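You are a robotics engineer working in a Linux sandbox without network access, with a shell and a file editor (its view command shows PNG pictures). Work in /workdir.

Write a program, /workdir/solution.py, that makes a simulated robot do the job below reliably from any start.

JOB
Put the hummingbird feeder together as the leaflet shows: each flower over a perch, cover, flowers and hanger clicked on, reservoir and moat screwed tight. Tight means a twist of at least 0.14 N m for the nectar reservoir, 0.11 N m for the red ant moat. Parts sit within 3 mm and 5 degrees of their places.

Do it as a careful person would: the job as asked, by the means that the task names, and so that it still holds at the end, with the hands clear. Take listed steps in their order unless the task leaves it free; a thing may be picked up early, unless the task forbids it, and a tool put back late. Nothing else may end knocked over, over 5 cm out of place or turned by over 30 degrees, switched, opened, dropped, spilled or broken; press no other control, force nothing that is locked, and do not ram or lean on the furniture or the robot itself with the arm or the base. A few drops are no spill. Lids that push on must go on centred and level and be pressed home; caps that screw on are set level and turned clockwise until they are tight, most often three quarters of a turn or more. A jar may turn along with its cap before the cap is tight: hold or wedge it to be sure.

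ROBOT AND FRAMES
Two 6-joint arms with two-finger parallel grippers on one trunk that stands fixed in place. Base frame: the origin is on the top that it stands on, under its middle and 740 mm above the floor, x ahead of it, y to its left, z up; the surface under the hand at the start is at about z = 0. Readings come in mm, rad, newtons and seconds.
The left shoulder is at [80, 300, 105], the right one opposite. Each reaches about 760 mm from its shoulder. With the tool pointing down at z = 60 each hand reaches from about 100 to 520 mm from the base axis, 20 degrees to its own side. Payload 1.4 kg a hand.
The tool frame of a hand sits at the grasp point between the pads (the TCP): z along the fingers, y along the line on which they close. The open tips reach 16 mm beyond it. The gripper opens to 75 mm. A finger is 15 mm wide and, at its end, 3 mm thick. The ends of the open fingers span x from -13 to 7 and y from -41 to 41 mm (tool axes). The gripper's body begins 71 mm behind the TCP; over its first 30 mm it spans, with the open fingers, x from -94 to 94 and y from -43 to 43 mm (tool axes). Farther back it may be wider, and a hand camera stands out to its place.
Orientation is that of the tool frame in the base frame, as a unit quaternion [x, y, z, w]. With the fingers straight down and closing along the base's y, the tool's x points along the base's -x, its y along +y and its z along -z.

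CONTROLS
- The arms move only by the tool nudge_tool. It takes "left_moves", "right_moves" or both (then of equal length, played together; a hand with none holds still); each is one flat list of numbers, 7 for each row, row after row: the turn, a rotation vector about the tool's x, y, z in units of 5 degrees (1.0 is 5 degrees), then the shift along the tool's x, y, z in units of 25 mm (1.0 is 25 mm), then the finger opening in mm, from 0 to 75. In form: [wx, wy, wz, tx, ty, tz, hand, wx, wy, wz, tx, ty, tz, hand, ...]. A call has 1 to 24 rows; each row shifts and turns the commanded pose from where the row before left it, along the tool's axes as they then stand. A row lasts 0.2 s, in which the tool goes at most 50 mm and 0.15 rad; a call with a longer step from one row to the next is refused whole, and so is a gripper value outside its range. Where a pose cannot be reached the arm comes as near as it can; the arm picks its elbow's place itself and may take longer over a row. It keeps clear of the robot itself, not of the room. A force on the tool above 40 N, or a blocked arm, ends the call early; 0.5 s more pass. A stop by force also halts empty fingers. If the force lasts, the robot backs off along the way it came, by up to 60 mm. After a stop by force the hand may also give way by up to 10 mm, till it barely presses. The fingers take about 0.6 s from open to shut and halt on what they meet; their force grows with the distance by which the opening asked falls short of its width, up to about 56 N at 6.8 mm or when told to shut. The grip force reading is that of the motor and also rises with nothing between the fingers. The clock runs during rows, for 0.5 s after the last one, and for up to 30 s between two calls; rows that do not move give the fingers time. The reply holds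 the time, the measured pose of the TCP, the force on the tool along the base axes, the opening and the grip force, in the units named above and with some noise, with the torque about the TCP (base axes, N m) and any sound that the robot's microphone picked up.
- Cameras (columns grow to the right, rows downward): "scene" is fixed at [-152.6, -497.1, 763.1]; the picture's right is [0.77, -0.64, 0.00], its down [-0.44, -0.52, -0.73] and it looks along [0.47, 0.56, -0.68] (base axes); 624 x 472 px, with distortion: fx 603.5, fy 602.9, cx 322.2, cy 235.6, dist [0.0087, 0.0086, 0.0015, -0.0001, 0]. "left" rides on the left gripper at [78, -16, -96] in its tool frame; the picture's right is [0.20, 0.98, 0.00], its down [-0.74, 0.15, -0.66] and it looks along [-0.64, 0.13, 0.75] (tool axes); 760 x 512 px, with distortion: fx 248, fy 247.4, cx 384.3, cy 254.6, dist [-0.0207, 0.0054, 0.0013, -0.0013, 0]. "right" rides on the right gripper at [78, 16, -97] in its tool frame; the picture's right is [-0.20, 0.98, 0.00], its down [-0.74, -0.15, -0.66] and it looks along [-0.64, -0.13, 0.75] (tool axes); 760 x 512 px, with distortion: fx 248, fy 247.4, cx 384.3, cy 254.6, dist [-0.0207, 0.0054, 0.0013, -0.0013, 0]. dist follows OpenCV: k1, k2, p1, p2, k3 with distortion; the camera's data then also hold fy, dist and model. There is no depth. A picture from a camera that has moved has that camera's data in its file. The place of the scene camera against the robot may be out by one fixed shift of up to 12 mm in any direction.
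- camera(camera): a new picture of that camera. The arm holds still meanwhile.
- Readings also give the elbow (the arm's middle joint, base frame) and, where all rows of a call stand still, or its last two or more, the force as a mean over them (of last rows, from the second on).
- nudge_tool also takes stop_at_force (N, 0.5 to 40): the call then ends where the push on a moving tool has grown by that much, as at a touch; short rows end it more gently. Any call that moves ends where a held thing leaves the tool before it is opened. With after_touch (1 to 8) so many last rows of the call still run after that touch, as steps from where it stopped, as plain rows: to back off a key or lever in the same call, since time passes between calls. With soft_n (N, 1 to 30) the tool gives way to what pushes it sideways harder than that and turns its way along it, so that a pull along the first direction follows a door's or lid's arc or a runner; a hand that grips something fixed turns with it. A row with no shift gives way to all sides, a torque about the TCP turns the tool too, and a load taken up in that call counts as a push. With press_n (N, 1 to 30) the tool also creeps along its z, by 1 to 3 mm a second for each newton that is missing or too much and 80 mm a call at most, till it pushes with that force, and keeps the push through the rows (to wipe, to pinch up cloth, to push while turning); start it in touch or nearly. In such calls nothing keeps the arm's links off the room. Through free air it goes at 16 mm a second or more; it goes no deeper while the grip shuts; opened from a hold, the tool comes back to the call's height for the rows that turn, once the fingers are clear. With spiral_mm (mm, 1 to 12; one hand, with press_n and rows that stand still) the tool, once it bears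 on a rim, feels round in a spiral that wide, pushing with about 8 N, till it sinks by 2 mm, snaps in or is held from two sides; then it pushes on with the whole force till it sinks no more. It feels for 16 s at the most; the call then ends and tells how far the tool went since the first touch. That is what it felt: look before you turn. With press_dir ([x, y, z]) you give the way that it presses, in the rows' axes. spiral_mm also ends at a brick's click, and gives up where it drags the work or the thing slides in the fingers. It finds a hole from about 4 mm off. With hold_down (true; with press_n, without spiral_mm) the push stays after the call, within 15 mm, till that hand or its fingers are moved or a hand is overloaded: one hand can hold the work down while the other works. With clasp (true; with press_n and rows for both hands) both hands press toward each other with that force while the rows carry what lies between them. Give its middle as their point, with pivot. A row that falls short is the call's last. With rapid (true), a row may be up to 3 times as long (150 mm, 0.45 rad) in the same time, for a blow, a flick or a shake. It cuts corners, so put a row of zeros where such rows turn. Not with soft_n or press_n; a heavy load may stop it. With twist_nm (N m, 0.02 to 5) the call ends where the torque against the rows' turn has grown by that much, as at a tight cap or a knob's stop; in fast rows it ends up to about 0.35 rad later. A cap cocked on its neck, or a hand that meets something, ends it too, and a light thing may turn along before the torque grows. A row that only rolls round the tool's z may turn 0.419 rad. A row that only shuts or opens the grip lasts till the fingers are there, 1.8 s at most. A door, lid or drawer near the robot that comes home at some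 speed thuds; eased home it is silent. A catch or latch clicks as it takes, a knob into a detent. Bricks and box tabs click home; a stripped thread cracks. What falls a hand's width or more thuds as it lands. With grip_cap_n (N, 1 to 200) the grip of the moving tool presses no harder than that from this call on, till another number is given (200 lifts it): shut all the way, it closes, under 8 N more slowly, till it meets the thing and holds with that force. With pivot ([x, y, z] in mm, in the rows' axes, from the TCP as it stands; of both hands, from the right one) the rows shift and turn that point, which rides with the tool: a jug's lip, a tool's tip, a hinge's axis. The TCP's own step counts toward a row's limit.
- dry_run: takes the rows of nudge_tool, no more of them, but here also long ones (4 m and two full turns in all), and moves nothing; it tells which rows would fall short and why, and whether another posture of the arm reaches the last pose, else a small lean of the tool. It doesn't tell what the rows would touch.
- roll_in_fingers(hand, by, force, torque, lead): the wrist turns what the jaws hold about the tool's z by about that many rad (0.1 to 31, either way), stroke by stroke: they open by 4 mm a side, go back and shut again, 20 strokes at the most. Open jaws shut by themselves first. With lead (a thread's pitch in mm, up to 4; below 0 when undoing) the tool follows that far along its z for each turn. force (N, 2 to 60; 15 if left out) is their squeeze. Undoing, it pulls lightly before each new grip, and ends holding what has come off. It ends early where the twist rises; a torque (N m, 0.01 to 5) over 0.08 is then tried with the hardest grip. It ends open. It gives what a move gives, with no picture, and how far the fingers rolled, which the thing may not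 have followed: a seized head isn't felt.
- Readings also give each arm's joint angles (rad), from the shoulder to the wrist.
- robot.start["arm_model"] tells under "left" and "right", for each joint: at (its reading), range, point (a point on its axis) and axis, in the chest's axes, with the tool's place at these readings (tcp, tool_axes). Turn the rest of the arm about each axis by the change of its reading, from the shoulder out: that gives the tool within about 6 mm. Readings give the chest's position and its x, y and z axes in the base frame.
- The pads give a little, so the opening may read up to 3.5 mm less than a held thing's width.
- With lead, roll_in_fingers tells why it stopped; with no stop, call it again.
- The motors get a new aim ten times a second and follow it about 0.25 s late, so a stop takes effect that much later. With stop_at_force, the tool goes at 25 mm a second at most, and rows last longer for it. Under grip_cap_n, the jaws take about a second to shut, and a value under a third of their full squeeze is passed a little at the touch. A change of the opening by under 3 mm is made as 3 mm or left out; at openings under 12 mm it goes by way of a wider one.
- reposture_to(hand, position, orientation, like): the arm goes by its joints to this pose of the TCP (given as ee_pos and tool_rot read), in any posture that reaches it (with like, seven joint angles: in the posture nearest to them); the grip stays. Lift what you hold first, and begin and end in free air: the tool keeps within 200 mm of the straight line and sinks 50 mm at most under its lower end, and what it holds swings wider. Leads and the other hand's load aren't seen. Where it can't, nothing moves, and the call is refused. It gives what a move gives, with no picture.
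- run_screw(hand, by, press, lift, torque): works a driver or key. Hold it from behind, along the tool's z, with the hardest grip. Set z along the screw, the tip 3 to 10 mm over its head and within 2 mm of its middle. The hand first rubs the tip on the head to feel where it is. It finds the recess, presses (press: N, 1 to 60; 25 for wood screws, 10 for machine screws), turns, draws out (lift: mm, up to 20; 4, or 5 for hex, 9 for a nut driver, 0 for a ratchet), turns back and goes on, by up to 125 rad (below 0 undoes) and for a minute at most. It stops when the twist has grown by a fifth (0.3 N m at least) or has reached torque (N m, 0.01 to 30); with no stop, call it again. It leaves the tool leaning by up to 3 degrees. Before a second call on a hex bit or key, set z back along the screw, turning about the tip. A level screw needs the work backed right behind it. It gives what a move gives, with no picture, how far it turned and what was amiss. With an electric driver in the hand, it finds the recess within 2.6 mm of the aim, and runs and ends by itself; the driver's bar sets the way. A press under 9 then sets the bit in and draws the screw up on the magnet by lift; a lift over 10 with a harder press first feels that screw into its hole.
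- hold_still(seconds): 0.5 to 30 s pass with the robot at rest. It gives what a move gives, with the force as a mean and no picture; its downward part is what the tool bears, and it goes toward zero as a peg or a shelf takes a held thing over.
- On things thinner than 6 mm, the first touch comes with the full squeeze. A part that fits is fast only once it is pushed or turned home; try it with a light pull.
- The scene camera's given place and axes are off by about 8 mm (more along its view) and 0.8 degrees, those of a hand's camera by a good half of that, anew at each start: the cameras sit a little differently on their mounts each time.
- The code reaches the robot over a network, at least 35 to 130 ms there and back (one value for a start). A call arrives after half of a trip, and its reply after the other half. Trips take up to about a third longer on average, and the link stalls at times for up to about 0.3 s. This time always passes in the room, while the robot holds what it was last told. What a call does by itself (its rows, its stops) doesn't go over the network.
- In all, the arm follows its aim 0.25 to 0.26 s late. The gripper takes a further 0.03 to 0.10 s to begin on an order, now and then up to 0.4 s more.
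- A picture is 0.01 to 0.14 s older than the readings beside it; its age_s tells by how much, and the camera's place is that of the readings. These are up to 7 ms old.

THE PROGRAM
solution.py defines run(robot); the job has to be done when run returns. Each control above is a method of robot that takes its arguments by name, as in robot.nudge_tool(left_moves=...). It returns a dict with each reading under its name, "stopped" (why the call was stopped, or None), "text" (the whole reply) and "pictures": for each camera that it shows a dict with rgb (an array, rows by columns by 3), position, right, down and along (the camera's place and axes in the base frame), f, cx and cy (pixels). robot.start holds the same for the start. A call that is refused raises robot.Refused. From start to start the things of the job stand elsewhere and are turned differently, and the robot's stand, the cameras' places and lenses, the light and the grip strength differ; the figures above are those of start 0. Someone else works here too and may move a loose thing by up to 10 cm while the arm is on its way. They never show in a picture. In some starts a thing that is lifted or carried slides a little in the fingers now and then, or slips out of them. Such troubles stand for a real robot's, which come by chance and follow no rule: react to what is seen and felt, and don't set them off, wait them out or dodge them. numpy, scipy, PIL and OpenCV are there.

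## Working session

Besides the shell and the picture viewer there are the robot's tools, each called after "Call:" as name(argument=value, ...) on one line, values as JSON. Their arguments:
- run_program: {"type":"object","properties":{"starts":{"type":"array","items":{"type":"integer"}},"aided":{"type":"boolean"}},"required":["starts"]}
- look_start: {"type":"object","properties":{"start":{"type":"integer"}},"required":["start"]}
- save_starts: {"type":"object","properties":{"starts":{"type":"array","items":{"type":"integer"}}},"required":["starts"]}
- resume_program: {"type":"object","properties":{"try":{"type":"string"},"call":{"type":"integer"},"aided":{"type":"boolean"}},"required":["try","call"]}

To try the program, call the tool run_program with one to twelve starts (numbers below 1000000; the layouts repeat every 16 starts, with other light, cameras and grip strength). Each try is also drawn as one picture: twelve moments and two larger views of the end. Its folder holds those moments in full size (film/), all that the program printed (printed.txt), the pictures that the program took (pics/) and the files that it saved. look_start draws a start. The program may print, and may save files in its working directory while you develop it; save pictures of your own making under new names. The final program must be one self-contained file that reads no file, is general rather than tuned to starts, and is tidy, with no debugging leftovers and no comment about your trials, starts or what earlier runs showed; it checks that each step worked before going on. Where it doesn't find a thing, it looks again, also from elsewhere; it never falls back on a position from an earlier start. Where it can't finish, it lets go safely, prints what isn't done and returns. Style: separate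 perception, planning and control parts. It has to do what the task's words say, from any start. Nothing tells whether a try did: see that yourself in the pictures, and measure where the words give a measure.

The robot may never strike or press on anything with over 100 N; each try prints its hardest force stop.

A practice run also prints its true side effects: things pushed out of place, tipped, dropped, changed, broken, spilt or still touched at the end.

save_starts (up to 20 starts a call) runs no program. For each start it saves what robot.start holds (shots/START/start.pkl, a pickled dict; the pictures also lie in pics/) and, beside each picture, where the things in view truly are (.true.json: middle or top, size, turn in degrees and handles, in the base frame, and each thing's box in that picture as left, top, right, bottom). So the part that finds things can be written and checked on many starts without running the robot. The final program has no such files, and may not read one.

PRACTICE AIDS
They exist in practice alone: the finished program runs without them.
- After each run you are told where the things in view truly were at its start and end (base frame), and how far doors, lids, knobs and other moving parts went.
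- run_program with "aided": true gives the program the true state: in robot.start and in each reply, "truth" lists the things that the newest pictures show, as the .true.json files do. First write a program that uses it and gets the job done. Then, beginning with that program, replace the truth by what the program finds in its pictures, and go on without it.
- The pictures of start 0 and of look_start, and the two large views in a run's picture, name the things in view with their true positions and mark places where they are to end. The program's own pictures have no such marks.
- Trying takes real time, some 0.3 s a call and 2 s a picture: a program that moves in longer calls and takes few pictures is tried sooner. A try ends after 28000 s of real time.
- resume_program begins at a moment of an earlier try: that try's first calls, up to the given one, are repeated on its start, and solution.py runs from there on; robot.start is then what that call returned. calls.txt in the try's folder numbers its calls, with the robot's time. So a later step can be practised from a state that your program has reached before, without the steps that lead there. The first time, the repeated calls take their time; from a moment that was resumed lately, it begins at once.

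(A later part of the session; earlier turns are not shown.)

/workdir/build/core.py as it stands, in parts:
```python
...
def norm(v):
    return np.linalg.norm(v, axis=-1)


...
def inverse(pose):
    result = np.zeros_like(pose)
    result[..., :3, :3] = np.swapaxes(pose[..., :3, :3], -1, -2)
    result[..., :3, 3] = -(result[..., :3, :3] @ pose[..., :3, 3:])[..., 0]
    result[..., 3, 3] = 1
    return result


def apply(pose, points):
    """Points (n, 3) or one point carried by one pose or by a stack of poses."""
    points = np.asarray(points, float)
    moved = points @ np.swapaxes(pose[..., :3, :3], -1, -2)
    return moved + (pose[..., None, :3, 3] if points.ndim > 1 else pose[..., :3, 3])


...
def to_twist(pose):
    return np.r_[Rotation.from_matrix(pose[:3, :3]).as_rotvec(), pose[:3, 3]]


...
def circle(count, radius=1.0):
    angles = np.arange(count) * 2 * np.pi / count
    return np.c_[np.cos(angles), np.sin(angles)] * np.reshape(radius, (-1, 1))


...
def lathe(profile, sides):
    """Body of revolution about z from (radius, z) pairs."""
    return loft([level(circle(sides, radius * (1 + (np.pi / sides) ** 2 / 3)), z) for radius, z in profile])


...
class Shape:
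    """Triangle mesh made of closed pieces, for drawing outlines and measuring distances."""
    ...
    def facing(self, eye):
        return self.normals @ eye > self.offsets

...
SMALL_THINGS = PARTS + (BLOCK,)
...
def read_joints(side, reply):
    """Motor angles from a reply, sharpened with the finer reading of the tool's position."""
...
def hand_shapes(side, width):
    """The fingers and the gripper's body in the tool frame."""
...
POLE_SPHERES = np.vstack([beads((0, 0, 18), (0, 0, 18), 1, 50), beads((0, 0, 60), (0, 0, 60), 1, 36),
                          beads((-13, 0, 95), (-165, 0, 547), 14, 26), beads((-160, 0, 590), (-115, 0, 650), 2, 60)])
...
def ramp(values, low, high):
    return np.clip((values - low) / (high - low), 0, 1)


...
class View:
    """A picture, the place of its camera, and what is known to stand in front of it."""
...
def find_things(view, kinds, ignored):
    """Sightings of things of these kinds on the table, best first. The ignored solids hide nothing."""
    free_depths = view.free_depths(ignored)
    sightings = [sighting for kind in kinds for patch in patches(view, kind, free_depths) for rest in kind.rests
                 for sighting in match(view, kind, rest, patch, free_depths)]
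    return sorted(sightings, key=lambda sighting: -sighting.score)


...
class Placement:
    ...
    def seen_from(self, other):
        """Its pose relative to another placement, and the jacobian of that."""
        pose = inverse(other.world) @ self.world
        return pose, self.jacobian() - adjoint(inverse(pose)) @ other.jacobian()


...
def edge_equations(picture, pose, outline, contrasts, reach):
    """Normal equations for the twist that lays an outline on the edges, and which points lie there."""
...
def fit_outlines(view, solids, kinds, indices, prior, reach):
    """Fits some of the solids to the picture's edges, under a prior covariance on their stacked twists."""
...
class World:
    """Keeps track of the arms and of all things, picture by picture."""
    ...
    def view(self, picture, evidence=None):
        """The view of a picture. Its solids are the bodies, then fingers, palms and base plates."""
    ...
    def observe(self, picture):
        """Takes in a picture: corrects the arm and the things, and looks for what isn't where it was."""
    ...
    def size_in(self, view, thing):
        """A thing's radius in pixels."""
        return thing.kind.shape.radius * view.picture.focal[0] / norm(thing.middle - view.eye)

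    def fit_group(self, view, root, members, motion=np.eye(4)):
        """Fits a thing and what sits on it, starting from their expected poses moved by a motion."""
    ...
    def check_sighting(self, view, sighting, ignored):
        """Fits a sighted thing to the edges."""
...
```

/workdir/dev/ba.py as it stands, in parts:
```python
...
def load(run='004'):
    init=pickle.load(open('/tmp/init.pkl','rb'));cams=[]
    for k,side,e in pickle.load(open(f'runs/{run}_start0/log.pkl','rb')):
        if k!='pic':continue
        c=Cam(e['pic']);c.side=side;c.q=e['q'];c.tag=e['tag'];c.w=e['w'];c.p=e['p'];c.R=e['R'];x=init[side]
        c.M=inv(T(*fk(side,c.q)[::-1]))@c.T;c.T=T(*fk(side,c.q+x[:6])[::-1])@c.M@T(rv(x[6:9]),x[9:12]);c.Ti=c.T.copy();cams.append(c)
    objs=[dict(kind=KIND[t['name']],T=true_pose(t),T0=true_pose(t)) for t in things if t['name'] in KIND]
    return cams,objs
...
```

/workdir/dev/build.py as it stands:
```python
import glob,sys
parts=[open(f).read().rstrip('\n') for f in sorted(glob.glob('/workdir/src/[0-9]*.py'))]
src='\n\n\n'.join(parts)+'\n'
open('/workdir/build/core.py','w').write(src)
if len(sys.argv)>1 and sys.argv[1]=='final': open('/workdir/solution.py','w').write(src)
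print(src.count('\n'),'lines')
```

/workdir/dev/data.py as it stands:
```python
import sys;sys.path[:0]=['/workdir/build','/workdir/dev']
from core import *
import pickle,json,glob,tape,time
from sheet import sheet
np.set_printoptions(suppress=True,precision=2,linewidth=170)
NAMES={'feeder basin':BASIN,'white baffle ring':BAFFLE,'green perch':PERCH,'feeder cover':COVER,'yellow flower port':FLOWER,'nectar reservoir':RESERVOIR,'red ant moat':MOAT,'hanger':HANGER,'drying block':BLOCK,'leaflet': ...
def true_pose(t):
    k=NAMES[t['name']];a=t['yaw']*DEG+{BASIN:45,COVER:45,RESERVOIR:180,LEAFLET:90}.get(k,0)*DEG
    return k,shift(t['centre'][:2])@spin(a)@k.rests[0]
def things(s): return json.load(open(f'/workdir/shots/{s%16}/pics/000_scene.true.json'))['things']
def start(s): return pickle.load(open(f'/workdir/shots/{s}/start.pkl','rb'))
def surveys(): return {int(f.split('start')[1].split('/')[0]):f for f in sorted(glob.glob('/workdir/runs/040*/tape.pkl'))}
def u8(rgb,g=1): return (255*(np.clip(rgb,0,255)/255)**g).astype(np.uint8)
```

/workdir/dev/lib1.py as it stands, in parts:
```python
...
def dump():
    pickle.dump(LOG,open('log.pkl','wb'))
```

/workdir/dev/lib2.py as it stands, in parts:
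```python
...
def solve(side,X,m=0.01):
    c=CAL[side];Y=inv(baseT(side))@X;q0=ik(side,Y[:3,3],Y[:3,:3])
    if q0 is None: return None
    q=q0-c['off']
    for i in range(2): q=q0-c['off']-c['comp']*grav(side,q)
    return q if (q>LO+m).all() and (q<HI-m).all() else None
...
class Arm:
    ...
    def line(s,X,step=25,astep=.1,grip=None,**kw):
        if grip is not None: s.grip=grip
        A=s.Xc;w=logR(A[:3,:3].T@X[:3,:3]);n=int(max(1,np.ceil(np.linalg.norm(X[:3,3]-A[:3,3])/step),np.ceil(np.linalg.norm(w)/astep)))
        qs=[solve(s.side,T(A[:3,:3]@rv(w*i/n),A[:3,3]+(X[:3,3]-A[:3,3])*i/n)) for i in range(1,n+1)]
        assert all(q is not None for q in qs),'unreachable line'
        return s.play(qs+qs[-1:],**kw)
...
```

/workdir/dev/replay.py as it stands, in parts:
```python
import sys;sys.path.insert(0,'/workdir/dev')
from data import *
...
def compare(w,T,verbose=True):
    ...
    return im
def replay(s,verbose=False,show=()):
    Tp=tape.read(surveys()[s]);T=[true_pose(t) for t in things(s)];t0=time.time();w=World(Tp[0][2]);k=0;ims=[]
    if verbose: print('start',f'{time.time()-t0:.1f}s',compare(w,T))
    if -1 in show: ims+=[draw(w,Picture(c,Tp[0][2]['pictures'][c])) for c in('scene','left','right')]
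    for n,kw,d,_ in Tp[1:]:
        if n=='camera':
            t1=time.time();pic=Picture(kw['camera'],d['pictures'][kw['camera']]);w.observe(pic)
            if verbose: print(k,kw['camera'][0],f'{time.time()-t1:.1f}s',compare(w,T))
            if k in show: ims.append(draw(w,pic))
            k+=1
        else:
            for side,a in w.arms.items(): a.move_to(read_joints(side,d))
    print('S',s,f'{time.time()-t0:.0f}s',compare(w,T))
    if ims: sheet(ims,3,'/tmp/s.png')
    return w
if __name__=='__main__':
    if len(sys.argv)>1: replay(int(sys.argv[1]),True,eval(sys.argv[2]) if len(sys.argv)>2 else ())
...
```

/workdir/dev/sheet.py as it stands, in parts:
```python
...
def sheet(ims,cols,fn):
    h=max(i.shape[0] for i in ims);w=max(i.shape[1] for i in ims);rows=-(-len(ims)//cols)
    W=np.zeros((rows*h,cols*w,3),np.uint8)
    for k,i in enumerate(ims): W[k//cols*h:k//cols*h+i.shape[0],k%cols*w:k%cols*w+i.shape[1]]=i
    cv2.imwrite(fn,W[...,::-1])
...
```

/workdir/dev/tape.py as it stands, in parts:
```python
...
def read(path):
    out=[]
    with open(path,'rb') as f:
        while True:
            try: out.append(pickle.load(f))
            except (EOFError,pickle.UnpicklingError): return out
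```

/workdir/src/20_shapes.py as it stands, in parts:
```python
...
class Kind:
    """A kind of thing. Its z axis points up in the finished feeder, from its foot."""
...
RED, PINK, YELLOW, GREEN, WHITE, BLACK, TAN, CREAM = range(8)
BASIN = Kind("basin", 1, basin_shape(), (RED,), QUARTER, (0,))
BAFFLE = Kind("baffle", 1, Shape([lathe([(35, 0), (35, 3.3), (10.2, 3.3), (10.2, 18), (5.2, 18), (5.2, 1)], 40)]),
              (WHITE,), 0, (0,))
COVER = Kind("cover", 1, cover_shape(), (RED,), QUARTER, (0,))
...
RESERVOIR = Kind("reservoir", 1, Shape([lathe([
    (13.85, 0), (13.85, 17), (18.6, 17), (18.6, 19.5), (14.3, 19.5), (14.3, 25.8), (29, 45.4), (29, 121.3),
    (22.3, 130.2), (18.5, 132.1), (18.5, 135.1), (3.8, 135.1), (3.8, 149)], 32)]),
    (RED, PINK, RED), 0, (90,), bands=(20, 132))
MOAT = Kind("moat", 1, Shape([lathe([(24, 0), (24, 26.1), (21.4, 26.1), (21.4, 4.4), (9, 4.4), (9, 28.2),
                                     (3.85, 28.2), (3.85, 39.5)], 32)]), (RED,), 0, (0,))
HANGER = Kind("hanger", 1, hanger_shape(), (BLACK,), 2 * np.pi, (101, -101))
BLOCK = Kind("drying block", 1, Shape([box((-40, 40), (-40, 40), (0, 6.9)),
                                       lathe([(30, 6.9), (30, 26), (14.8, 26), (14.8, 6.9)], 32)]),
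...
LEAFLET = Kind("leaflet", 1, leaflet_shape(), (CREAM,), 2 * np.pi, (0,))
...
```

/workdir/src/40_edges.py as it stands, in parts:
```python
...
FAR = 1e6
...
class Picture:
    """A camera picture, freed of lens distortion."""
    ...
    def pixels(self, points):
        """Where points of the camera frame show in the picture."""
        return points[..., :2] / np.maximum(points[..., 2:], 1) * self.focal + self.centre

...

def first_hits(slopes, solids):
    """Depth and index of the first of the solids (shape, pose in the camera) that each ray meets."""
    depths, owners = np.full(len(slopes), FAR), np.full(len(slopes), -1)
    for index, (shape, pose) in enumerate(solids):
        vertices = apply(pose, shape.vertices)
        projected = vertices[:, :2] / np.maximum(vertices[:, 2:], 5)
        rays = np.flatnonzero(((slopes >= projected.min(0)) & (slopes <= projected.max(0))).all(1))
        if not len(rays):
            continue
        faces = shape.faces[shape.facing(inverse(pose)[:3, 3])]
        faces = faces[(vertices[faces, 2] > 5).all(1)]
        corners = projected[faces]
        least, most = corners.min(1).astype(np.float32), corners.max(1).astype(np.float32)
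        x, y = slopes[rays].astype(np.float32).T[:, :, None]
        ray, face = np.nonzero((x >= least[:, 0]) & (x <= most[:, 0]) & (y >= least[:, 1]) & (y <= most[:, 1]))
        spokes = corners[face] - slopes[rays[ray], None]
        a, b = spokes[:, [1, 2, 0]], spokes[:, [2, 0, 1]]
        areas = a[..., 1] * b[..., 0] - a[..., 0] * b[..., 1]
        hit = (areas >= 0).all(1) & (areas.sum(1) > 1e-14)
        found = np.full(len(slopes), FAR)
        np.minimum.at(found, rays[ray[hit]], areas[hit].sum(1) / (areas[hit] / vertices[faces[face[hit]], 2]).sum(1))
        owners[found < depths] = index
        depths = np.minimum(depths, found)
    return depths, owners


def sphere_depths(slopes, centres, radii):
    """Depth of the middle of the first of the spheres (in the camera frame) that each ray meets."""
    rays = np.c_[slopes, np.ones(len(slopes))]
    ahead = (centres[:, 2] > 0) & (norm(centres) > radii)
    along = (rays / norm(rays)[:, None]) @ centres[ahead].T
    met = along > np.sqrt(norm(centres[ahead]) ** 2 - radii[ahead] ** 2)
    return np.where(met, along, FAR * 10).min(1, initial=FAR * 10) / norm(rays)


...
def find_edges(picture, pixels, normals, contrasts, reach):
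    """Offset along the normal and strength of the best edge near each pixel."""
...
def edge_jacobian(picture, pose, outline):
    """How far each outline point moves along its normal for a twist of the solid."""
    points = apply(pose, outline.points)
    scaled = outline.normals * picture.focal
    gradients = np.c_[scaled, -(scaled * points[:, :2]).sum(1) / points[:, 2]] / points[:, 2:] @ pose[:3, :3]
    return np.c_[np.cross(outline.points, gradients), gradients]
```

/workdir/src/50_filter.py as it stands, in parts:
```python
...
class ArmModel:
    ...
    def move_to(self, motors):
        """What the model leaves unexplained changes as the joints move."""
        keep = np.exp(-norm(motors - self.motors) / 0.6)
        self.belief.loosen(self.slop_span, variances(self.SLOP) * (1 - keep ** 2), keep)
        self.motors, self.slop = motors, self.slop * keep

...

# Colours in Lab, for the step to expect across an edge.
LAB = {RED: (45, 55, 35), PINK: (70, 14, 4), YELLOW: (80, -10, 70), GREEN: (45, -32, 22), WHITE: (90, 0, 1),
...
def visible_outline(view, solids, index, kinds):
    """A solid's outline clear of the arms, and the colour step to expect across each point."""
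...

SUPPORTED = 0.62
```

View /tmp/s.png

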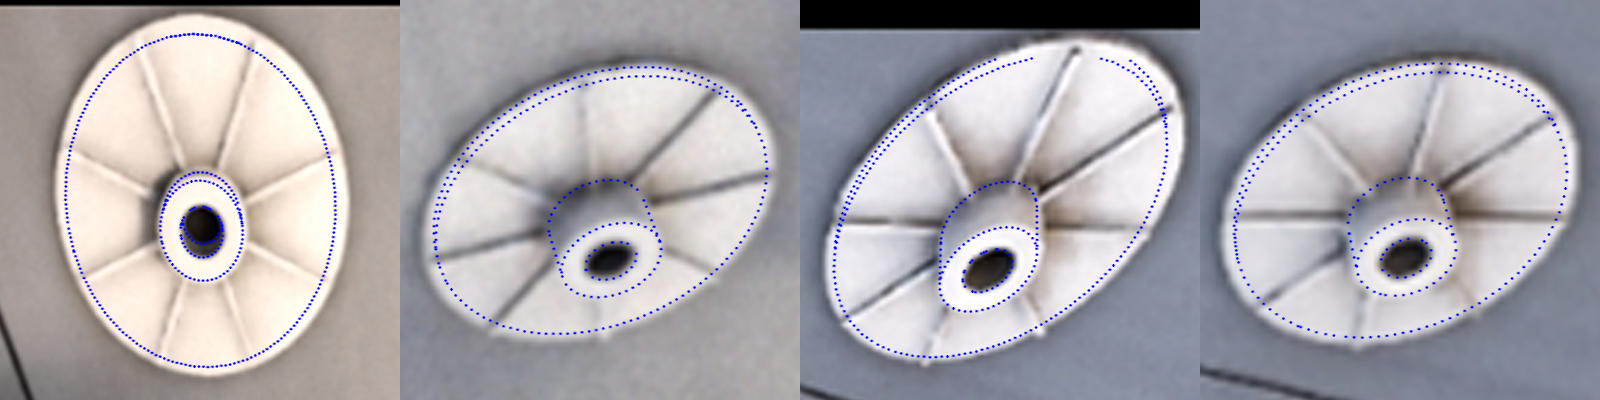

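```bash
cd /workdir; export OMP_NUM_THREADS=1; python3 - <<'E'
import re
p='/workdir/src/20_shapes.py';s=open(p).read()
s=s.replace("""BAFFLE = Kind("baffle", 1, Shape([lathe([(35, 0), (35, 3.3), (10.2, 3.3), (10.2, 18), (5.2, 18), (5.2, 1)], 40)]),
""","""BAFFLE = Kind("baffle", 1, Shape([lathe([(37.2, 0), (37.2, 3), (10.2, 3), (10.2, 18), (5.2, 18), (5.2, 1)], 40)]),
""").replace("bands=(20, 132)","bands=(16.9, 132)")
open(p,'w').write(s)
p='/workdir/src/40_edges.py';s=open(p).read()
old=s[s.index("def first_hits"):s.index("def sphere_depths")]
new='''def first_hits(slopes, solids):
    """Depth and index of the first of the solids (shape, pose in the camera) that each ray meets."""
    depths, owners = np.full(len(slopes), FAR), np.full(len(slopes), -1)
    for index, (shape, pose) in enumerate(solids):
        vertices = apply(pose, shape.vertices)
        projected = vertices[:, :2] / np.maximum(vertices[:, 2:], 1e-3)
        rays = np.flatnonzero(((slopes >= projected.min(0)) & (slopes <= projected.max(0))).all(1))
        if not len(rays):
            continue
        faces = shape.faces[shape.facing(inverse(pose)[:3, 3])]
        faces = faces[(vertices[faces, 2] > 0).any(1)]
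        corners = projected[faces]
        least, most = corners.min(1).astype(np.float32), corners.max(1).astype(np.float32)
        x, y = slopes[rays].astype(np.float32).T[:, :, None]
        ray, face = np.nonzero((x >= least[:, 0]) & (x <= most[:, 0]) & (y >= least[:, 1]) & (y <= most[:, 1]))
        walls = np.cross(vertices[faces[:, [2, 0, 1]]], vertices[faces[:, [1, 2, 0]]])
        volumes = (walls[:, 0] * vertices[faces[:, 0]]).sum(1)
        weights = (walls[face, :, :2] * slopes[rays[ray], None]).sum(2) + walls[face, :, 2]
        hit = (weights >= 0).all(1) & (weights.sum(1) > 1e-9)
        found = np.full(len(slopes), FAR)
        np.minimum.at(found, rays[ray[hit]], volumes[face[hit]] / weights[hit].sum(1))
        owners[found < depths] = index
        depths = np.minimum(depths, found)
    return depths, owners


'''
s=s.replace(old,new);open(p,'w').write(s)
p='/workdir/src/50_filter.py';s=open(p).read()
s=s.replace("\n\n\nSUPPORTED = 0.62\n","\n").replace("# Colours in Lab","SUPPORTED = 0.62  # share of a silhouette that has to lie on edges\n# Colours in Lab");open(p,'w').write(s)
E
python3 dev/build.py; cat > /tmp/d3.py <<'E'
import sys;sys.path.insert(0,'/workdir/dev')
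from replay import *
from collections import defaultdict
from multiprocessing import Pool
def one(s):
  R=defaultdict(list);Tp=tape.read(surveys()[s]);w=World(Tp[0][2]);pics=[]
  for n,kw,d,_ in Tp[1:]:
    if n=='camera':
        if kw['camera']=='scene': continue
        pic=Picture(kw['camera'],d['pictures'][kw['camera']]);w.observe(pic);v=w.view(pic)
        for i,b in enumerate(v.bodies):
            if b.seen and b.kind is not LEAFLET and norm(b.middle-v.eye)<300:
                f=w.fit_group(v,b,[b]);so=list(v.solids);so[i]=(so[i][0],f.poses[0]);o,c=visible_outline(v,so,i,v.kinds)
                if len(o)<20: continue
                P=apply(f.poses[0],o.points);off,st=find_edges(pic,pic.pixels(P),o.normals,c,3);J=edge_jacobian(pic,f.poses[0],o)[:,3:]
                r=norm(o.points[:,:2]);jr=(J[:,:2]*o.points[:,:2]).sum(1)/r
                for k in range(len(o)):
                    R[b.kind.name,round(r[k]/2)*2,round(o.points[k,2]/ (2 if b.kind is not RESERVOIR else 8))].append((jr[k],J[k,2],off[k],st[k],r[k],o.points[k,2]))
                R[b.kind.name,-1,-1].append((f.support[0],f.detail[0],0,0,0,0))
    else:
        for side,a in w.arms.items(): a.move_to(read_joints(side,d))
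  print(s,compare(w,[true_pose(t) for t in things(s)]),flush=True)
  return dict(R)
R=defaultdict(list)
for r in Pool(2).map(one,list(surveys())):
    for k,v in r.items(): R[k]+=v
for k in sorted(R):
    a=np.array(R[k])
    if k[1]<0: print(k[0],'support',np.percentile(a[:,0],[5,25,50]),'detail',np.percentile(a[:,1],[5,25,50]));continue
    if len(a)<150 or k[0] in('perch','hanger','drying block'): continue
    g=a[:,3]>2;x=np.zeros(2)
    for it in range(8):
        wt=g/(1+((a[:,2]-a[:,:2]@x)/.6)**2);x=np.linalg.solve(a[:,:2].T@(a[:,:2]*wt[:,None])+5*np.eye(2),a[:,:2].T@(a[:,2]*wt))
    print('  ',a[:,4:].mean(0).round(1),len(a),'d',x.round(2),'on',round((g&(abs(a[:,2])<1.3)).mean(),2))
E
python3 /tmp/d3.py | cut -c1-200
```

```text
1429 lines
10 baf1 bas0 cov3 dry1 flo2 flo1 flo0 flo1 han1 lea2 moa1 per0 per4 per1 per1 | false:  | unseen: res
11 baf0 bas1 cov4 dry2 flo?1 flo?5 flo1 flo1 han2 lea4 moa2 per1 per1 per0 per2 res?2 | false: flo | unseen: 
12 baf1 bas1 cov1 dry1 flo1 flo0 flo0 flo1 han1 lea2 moa1 per1 per0 per1 per1 res1 | false:  | unseen: 
14 baf2 bas1 cov1/38° dry1 flo4 flo3 flo5 flo1 han1 lea1 moa1 per0 per2 per1 per0 res2 | false:  | unseen: 
3 bas1 cov2 dry1 flo2 flo0 flo0 flo0 han1 lea7 moa2 per2 per0 per2 per0 res2 | false:  | unseen: baf
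2 baf1 bas1 cov2 dry0 flo1 flo0 flo1 flo1 han0 lea2 moa1 per1 per1 per2 per2 res2 | false:  | unseen: 
6 baf2 bas0 cov2 dry1 flo1 flo1 flo1 han1 lea2 moa0 per1 per2 per1 per1 res2 | false: flo!! | unseen: 
8 baf0 bas2 cov1 dry1 flo1 flo1 flo1 flo2 lea2 moa1 per3 per5 per1 per1 res0 | false:  | unseen: han
baffle support [0.92 1.   1.  ] detail [0.85 0.91 0.95]
   [ 5.2 18. ] 243 d [-0.11 -0.17] on 1.0
   [10.2 18. ] 469 d [ 0.67 -0.56] on 0.78
   [37.2  0. ] 474 d [0.28 1.47] on 0.99
   [37.2  3. ] 825 d [ 0.4  -0.43] on 1.0
   [37.2  3. ] 678 d [ 0.56 -0.52] on 0.93
basin support [0.8  0.85 0.91] detail [0.68 0.73 0.77]
   [63.6  4.6] 424 d [-0.06  0.72] on 0.69
   [64. 26.] 655 d [-0.41  0.81] on 0.65
   [67.1 26. ] 684 d [ 0.53 -1.03] on 0.86
cover support [0.85 0.95 0.98] detail [0.69 0.79 0.81]
   [14.2 29. ] 153 d [-0.12 -0.56] on 0.98
   [18.8 29. ] 199 d [-0.01  0.26] on 0.9
   [70.5 11.2] 677 d [ 0.2  -0.26] on 0.99
flower support [0.75 0.85 0.89] detail [0.8  0.86 0.88]
   [ 3.7 22.1] 1377 d [-0.03  0.27] on 1.0
   [8.6 0. ] 436 d [0.08 0.4 ] on 0.99
   [13.3 14.8] 1068 d [-0.09 -0.33] on 0.74
   [13.4 22. ] 2479 d [ 0.34 -0.51] on 0.82
hanger support [0.75 0.79 0.95] detail [0.69 0.72 0.89]
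moat support [0.72 0.79 0.88] detail [0.72 0.76 0.82]
   [21.4 26.1] 215 d [-0.06  0.04] on 0.83
   [24.  26.1] 245 d [ 0.93 -0.24] on 0.61
perch support [0.95 0.97 0.99] detail [0.92 0.94 0.95]
```

```bash
cd /workdir; export OMP_NUM_THREADS=1; python3 - <<'E'
p='/workdir/src/20_shapes.py';s=open(p).read()
s=s.replace("[(37.2, 0), (37.2, 3), (10.2, 3), (10.2, 18), (5.2, 18), (5.2, 1)], 40)]),\n              (WHITE,)","[(37.5, 0), (37.5, 2.6), (10.3, 2.6), (10.3, 18), (5.2, 18), (5.2, 1)],\n                                        40)]), (WHITE,)")
s=s.replace("""    (13.85, 0), (13.85, 17), (18.6, 17), (18.6, 19.5), (14.3, 19.5), (14.3, 25.8), (29, 45.4), (29, 121.3),
    (22.3, 130.2), (18.5, 132.1), (18.5, 135.1), (3.8, 135.1), (3.8, 149)], 32)]),
    (RED, PINK, RED), 0, (90,), bands=(16.9, 132))""","""    (13.85, 0), (13.85, 17), (14.3, 25.8), (29, 45.4), (29, 121.3), (22.3, 130.2), (18.5, 132.1), (18.5, 135.1),
    (3.8, 135.1), (3.8, 149)], 32)]), (RED, PINK, RED), 0, (90,), bands=(17, 132))""")
s=s.replace("[(24, 0), (24, 26.1), (21.4, 26.1)","[(24.4, 0), (24.4, 26.1), (21.4, 26.1)")
open(p,'w').write(s)
E
python3 dev/build.py; python3 /tmp/d1.py | cut -c1-200; python3 map.py >/dev/null 2>&1; echo
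```

```text
1428 lines
reservoir [0.22]
reservoir [0.69]
baffle [0.98]
reservoir [0.66]
baffle [1.]
reservoir [0.63]
reservoir [0.65]
[('white baffle ring', [70.0, 70.0, 18.0], [218.0, 221.0, 9.0], [0.0, 18.0]), ('nectar reservoir', [58.0, 58.0, 149.0], [460.0, 110.0, 29.0], [-5.0, 62.0])]
```

View /tmp/map.png

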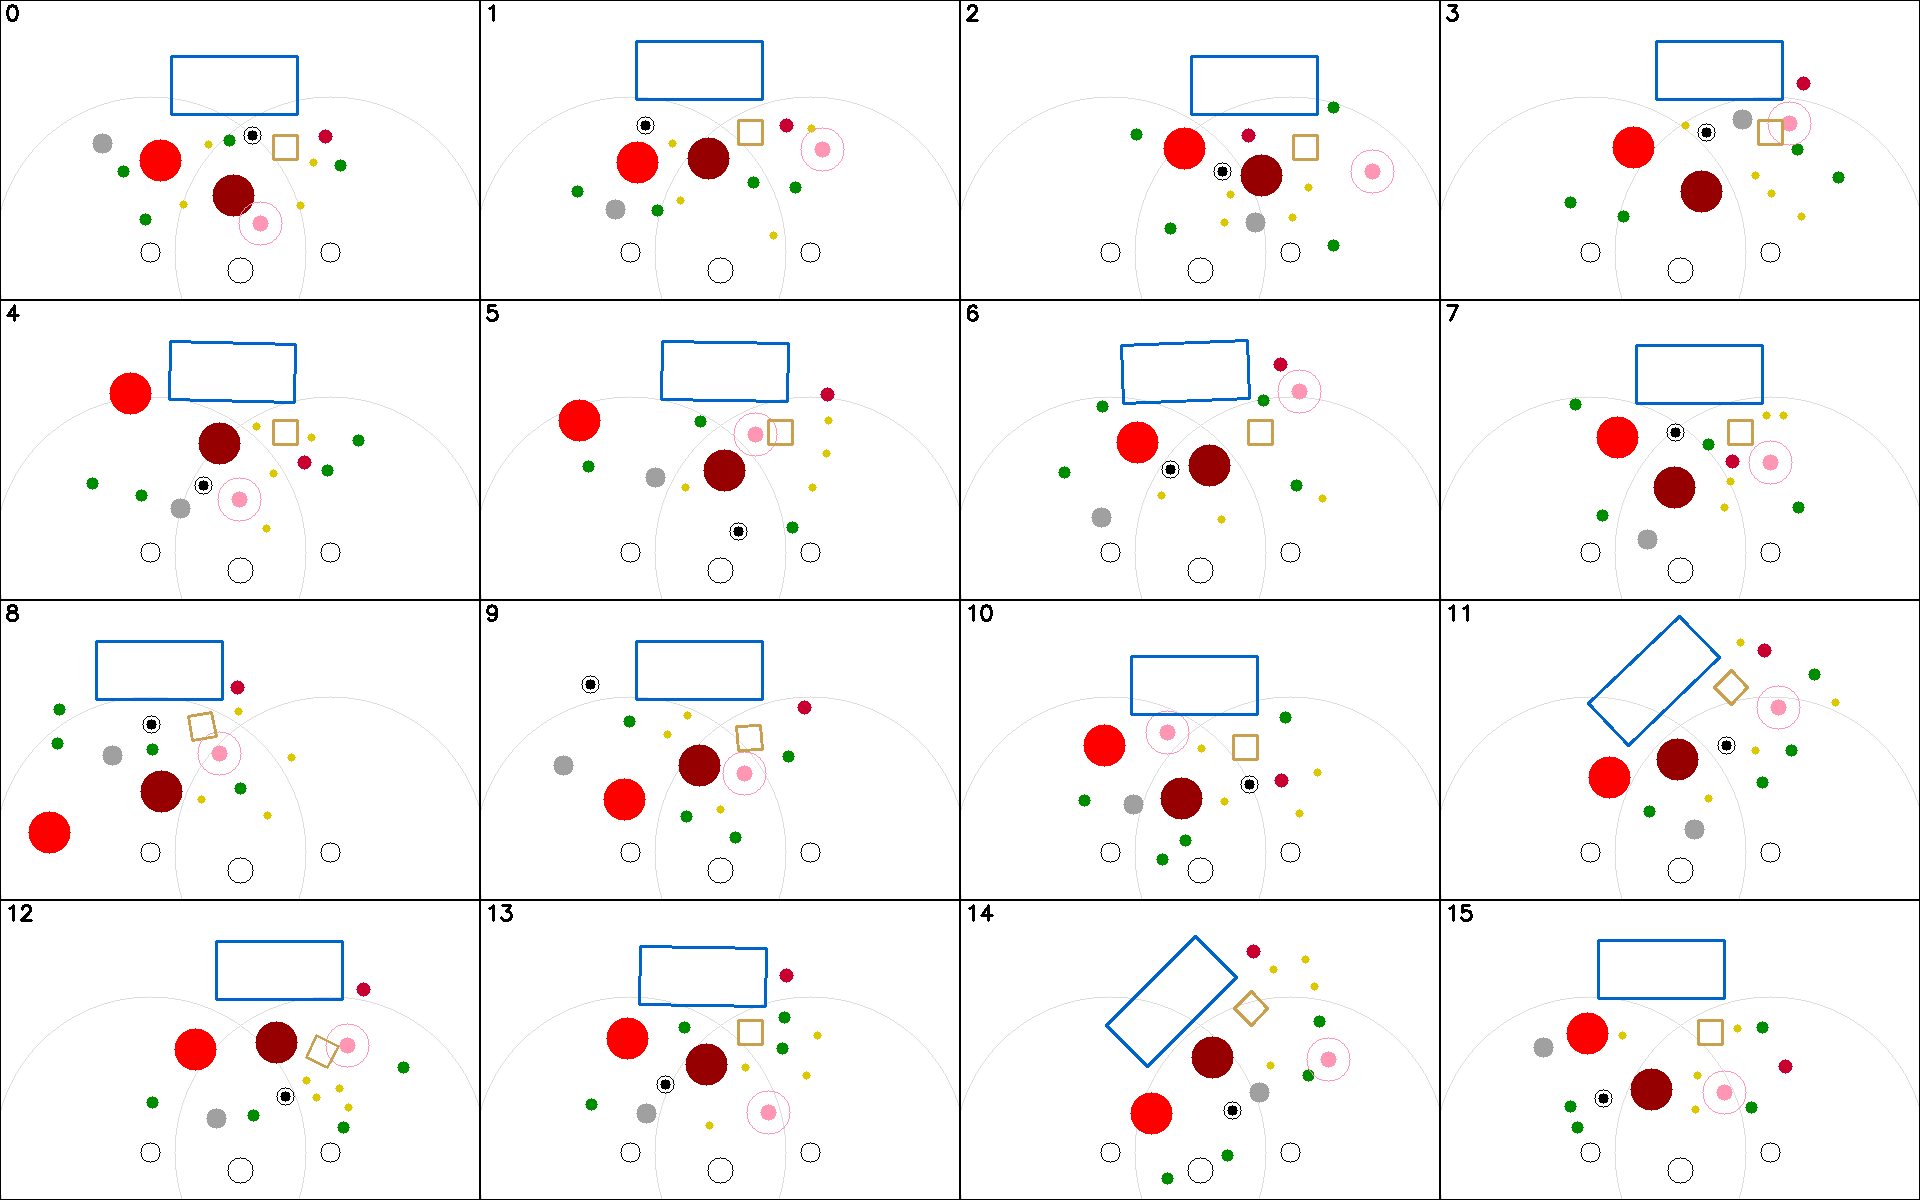

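```bash
cd /workdir; export OMP_NUM_THREADS=1; cat >> dev/replay.py <<'E'
E
python3 - <<'E'
p='/workdir/dev/replay.py';s=open(p).read()
s=s.replace("def replay(",'''def closeup(v,solids,i,kinds,n=480,reach=2):
    pic=v.picture;sh,P=solids[i];u=pic.pixels(apply(P,sh.vertices)).clip(0,pic.size);c=(u.min(0)+u.max(0))/2;h=(u.max(0)-u.min(0)).max()*.6+3;k=n/2/h
    im=u8(cv2.warpAffine(pic.rgb,np.array([[k,0,n/2-k*c[0]],[0,k,n/2-k*c[1]]]),(n,n),flags=cv2.INTER_CUBIC))
    o,con=visible_outline(v,solids,i,kinds)
    if len(o)<3: return im
    X_=apply(P,o.points);off,st=find_edges(pic,pic.pixels(X_),o.normals,con,reach);on=edge_equations(pic,P,o,con,reach)[2]
    for u,nn,f,s_,ok,out in zip(pic.pixels(X_),o.normals,off,st,on,con.any(1)):
        a=tuple((((u-c)*k+n/2)*16).astype(int).tolist());b=tuple((((u+nn*f-c)*k+n/2)*16).astype(int).tolist())
        col=((0,255,0) if out else (0,200,255)) if ok else (255,0,0) if s_>2 else (0,0,255)
        cv2.circle(im,a,16,col,-1,cv2.LINE_AA,4);cv2.line(im,a,b,col,1,cv2.LINE_AA,4)
    return im
def replay(''',1);open(p,'w').write(s)
E
cat > /tmp/d1.py <<'E'
import sys;sys.path.insert(0,'/workdir/dev')
from replay import *
ims=[]
def dbg(pic):
    v=w.view(pic);ig=[i for i,b in enumerate(v.bodies) if b.kind is RESERVOIR]
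    for x in find_things(v,[RESERVOIR],ig)[:1]:
        if w.size_in(v,x)<50: continue
        f=w.check_sighting(v,x,ig);so=[s for i,s in enumerate(v.solids) if i not in ig]+[(RESERVOIR.shape,f.poses[0])];ki=[s for i,s in enumerate(v.kinds) if i not in ig]+[RESERVOIR]
        ims.append(closeup(v,so,len(so)-1,ki));print(s,round(x.score,2),f.support,end=' | ')
for s in(10,8,3):
  Tp=tape.read(surveys()[s]);w=World(Tp[0][2]);n0=len(ims)
  dbg(Picture('left',Tp[0][2]['pictures']['left']));dbg(Picture('right',Tp[0][2]['pictures']['right']))
  for n,kw,d,_ in Tp[1:]:
    if n=='camera':
        if kw['camera']=='scene': continue
        pic=Picture(kw['camera'],d['pictures'][kw['camera']]);w.observe(pic);dbg(pic)
        if len(ims)-n0>=4: break
    else:
        for side,a in w.arms.items(): a.move_to(read_joints(side,d))
sheet(ims,4,'/tmp/s.png')
E
python3 /tmp/d1.py | cut -c1-500
```

```text
10 0.73 [0.22] | 10 0.75 [0.73] | 10 0.7 [0.63] | 8 0.86 [0.79] | 8 0.78 [0.77] | 8 0.68 [0.8] | 3 0.58 [0.85] | 
```

View /tmp/s.png

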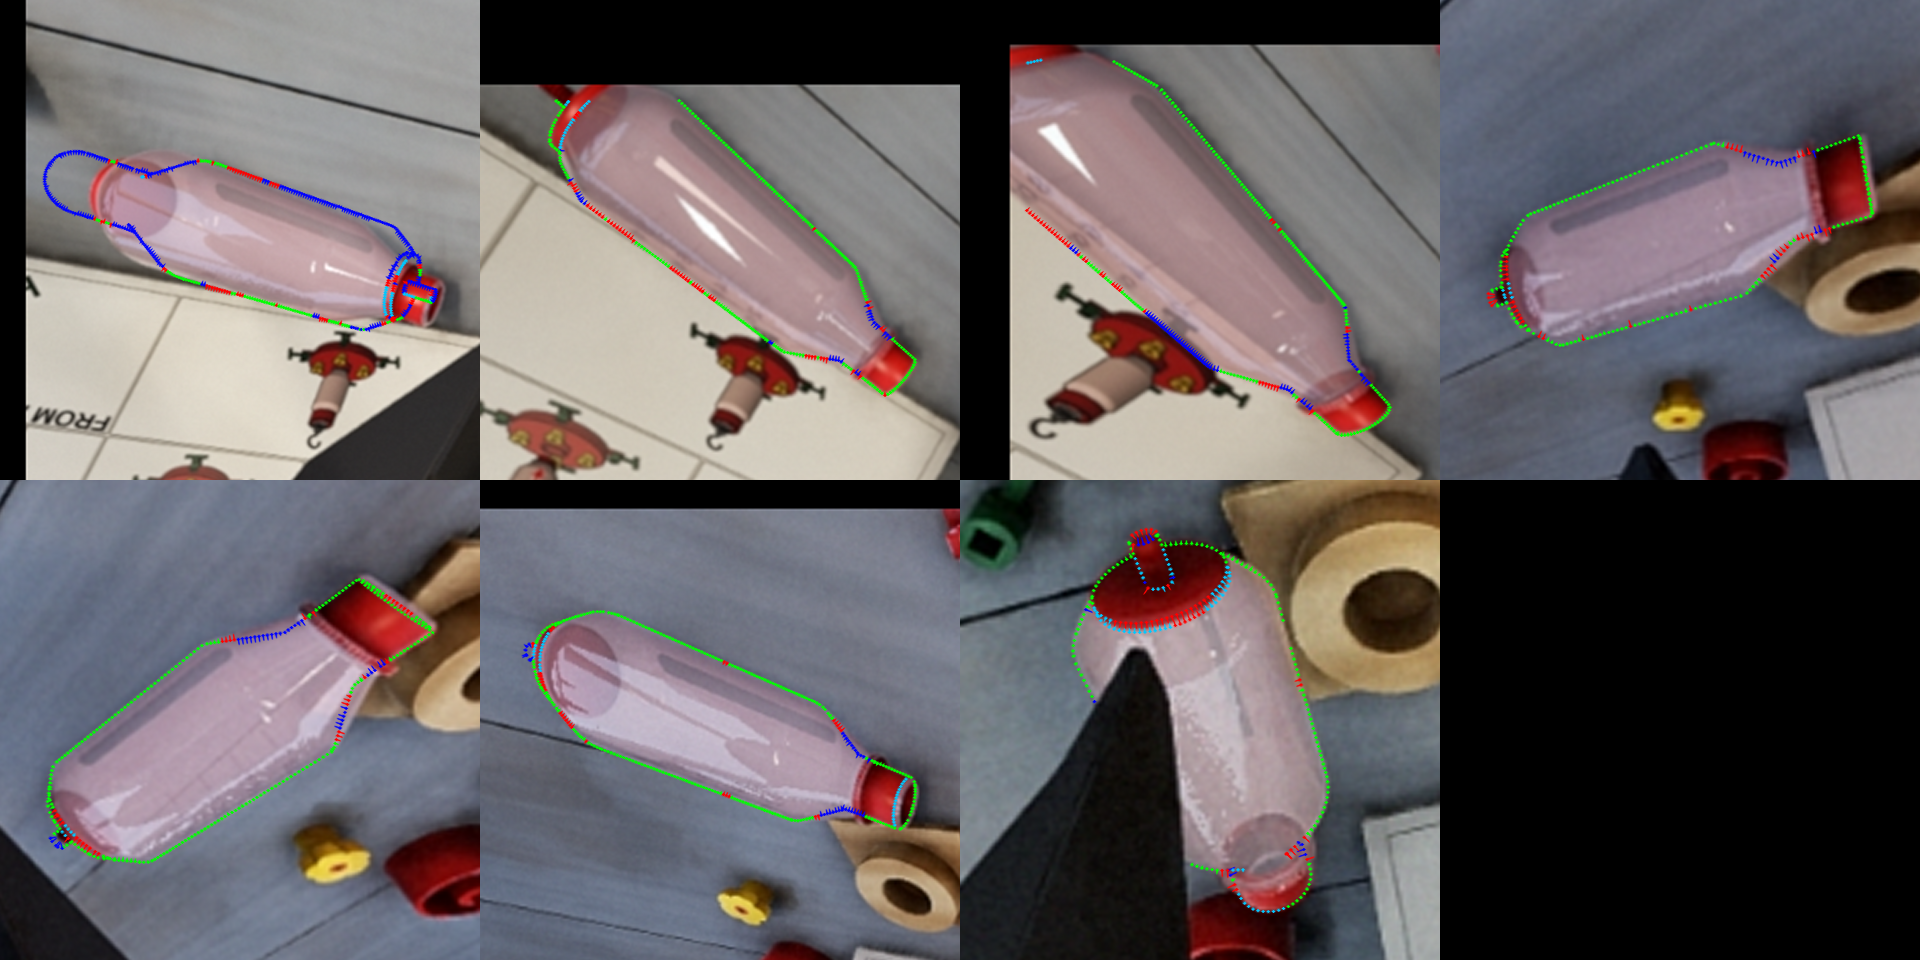

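```bash
cd /workdir; export OMP_NUM_THREADS=1; cat > dev/profile.py <<'E'
import sys;sys.path.insert(0,'/workdir/dev')
from replay import *
import dataclasses,os
from multiprocessing import Pool
def one(s):
  out=[];Tp=tape.read(surveys()[s]);w=World(Tp[0][2])
  for n,kw,d,_ in Tp[1:]:
    if n=='camera':
        if kw['camera']=='scene': continue
        pic=Picture(kw['camera'],d['pictures'][kw['camera']]);w.observe(pic);v=w.view(pic)
        for i,b in enumerate(v.bodies):
            if b.seen and b.kind is not LEAFLET and norm(b.middle-v.eye)<(420 if b.kind is RESERVOIR else 300):
                J=b.seen_from(w.cameras[pic.camera])[1]
                out.append((b.kind.name,pic.camera,d['pictures'][kw['camera']],v.camera,[(k.name,x.world) for k,x in zip(v.kinds,v.bodies)],i,[(a.side,a.width,a.world) for a in w.arms.values()],J@w.belief.cov@J.T))
    else:
        for side,a in w.arms.items(): a.move_to(read_joints(side,d))
  return out
if not os.path.exists('/tmp/views.pkl'): pickle.dump(sum(Pool(2).map(one,list(surveys())),[]),open('/tmp/views.pkl','wb'))
V=pickle.load(open('/tmp/views.pkl','rb'));KN={k.name:k for k in SMALL_THINGS+(LEAFLET,)}
def refine(kind,prof,free,its=4):
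    prof=np.array(prof,float);free=np.array(free,float).ravel();cases=[x for x in V if x[0]==kind.name];p0=prof.copy()
    views=[]
    for _,cam,data,C,bodies,i,arms,cov in cases:
        so=[(KN[n].shape,P) for n,P in bodies]+[(hand_shapes(s,round(wd,1))[k],P) for k in(0,1) for s,wd,P in arms]
        views.append((View(Picture(cam,data),C,so,POLE_SPHERES,{0:0}),[KN[n] for n,_ in bodies]+[None]*4,i,cov))
    for it in range(its):
        sh=Shape([lathe(prof,32)]);H=np.diag(1/(free+1e-3)**2);g=-H@(prof-p0).ravel();sup=[];ims=[]
        for v,kinds,i,cov in views:
            so=list(v.solids);so[i]=(sh,so[i][1]);f=fit_outlines(v,so,kinds,[i],4*cov,4);so[i]=(sh,f.poses[0]);sup.append(f.support[0])
            o,c=visible_outline(v,so,i,kinds)
            if len(o)<30: continue
            if it==its-1 and len(ims)<8 and norm(so[i][1][:3,3])<330: ims.append(closeup(v,so,i,kinds))
            off,st=find_edges(v.picture,v.picture.pixels(apply(f.poses[0],o.points)),o.normals,c,4 if it<2 else 2);J=edge_jacobian(v.picture,f.poses[0],o)
            r=norm(o.points[:,:2]);jr=(J[:,3:5]*o.points[:,:2]).sum(1)/r;rz=np.c_[r,o.points[:,2]]
            a,b=prof[:-1],prof[1:];t=(((rz[:,None]-a)*(b-a)).sum(2)/((b-a)**2).sum(1)).clip(0,1);k=norm(rz[:,None]-a-t[...,None]*(b-a)).argmin(1);t=t[np.arange(len(k)),k]
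            A=np.zeros((len(o),len(prof),2));n=np.arange(len(o));d=np.c_[jr,J[:,5]];A[n,k]+=(1-t)[:,None]*d;A[n,k+1]+=t[:,None]*d;A=A.reshape(len(o),-1)
            wt=ramp(st,1,6)/(1+(off/(2 if it<2 else .8))**2)*.5
            Hp=J.T@(J*wt[:,None])+np.linalg.inv(4*cov+1e-8*np.eye(6));B=A.T@(J*wt[:,None]);pr=np.linalg.inv(4*cov+1e-8*np.eye(6))@to_twist(inverse(f.poses[0])@v.solids[i][1])
            H+=A.T@(A*wt[:,None])-B@np.linalg.solve(Hp,B.T);g+=A.T@(wt*off)-B@np.linalg.solve(Hp,J.T@(wt*off)+pr)
        prof=prof+np.linalg.solve(H,g).reshape(-1,2)
    print(kind.name,len(views),np.percentile(sup,[5,25,50]),[tuple(x) for x in prof.round(1).tolist()]);return ims
if __name__=='__main__':
    ims=refine(RESERVOIR,[(13.85,0),(13.85,17),(15.5,21),(22,33),(29,47),(29,121.3),(26,127),(18.5,132.1),(18.5,135.1),(3.8,135.1),(3.8,148)],[(1,1),(1,0),(2,0),(3,0),(0,3),(0,3),(3,0),(2,0),(1,2),(1,1),(1,2)])
    sheet(ims,4,'/tmp/s.png')
E
mv dev/profile.py dev/prof.py; python3 dev/prof.py | cut -c1-400
```

```text
reservoir 17 [0.79 0.89 0.92] [(13.4, -0.7), (16.7, 17.0), (17.3, 21.0), (23.4, 33.0), (29.0, 45.5), (29.0, 119.9), (24.5, 127.0), (18.3, 132.1), (19.2, 133.4), (3.3, 135.0), (3.6, 146.3)]
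```

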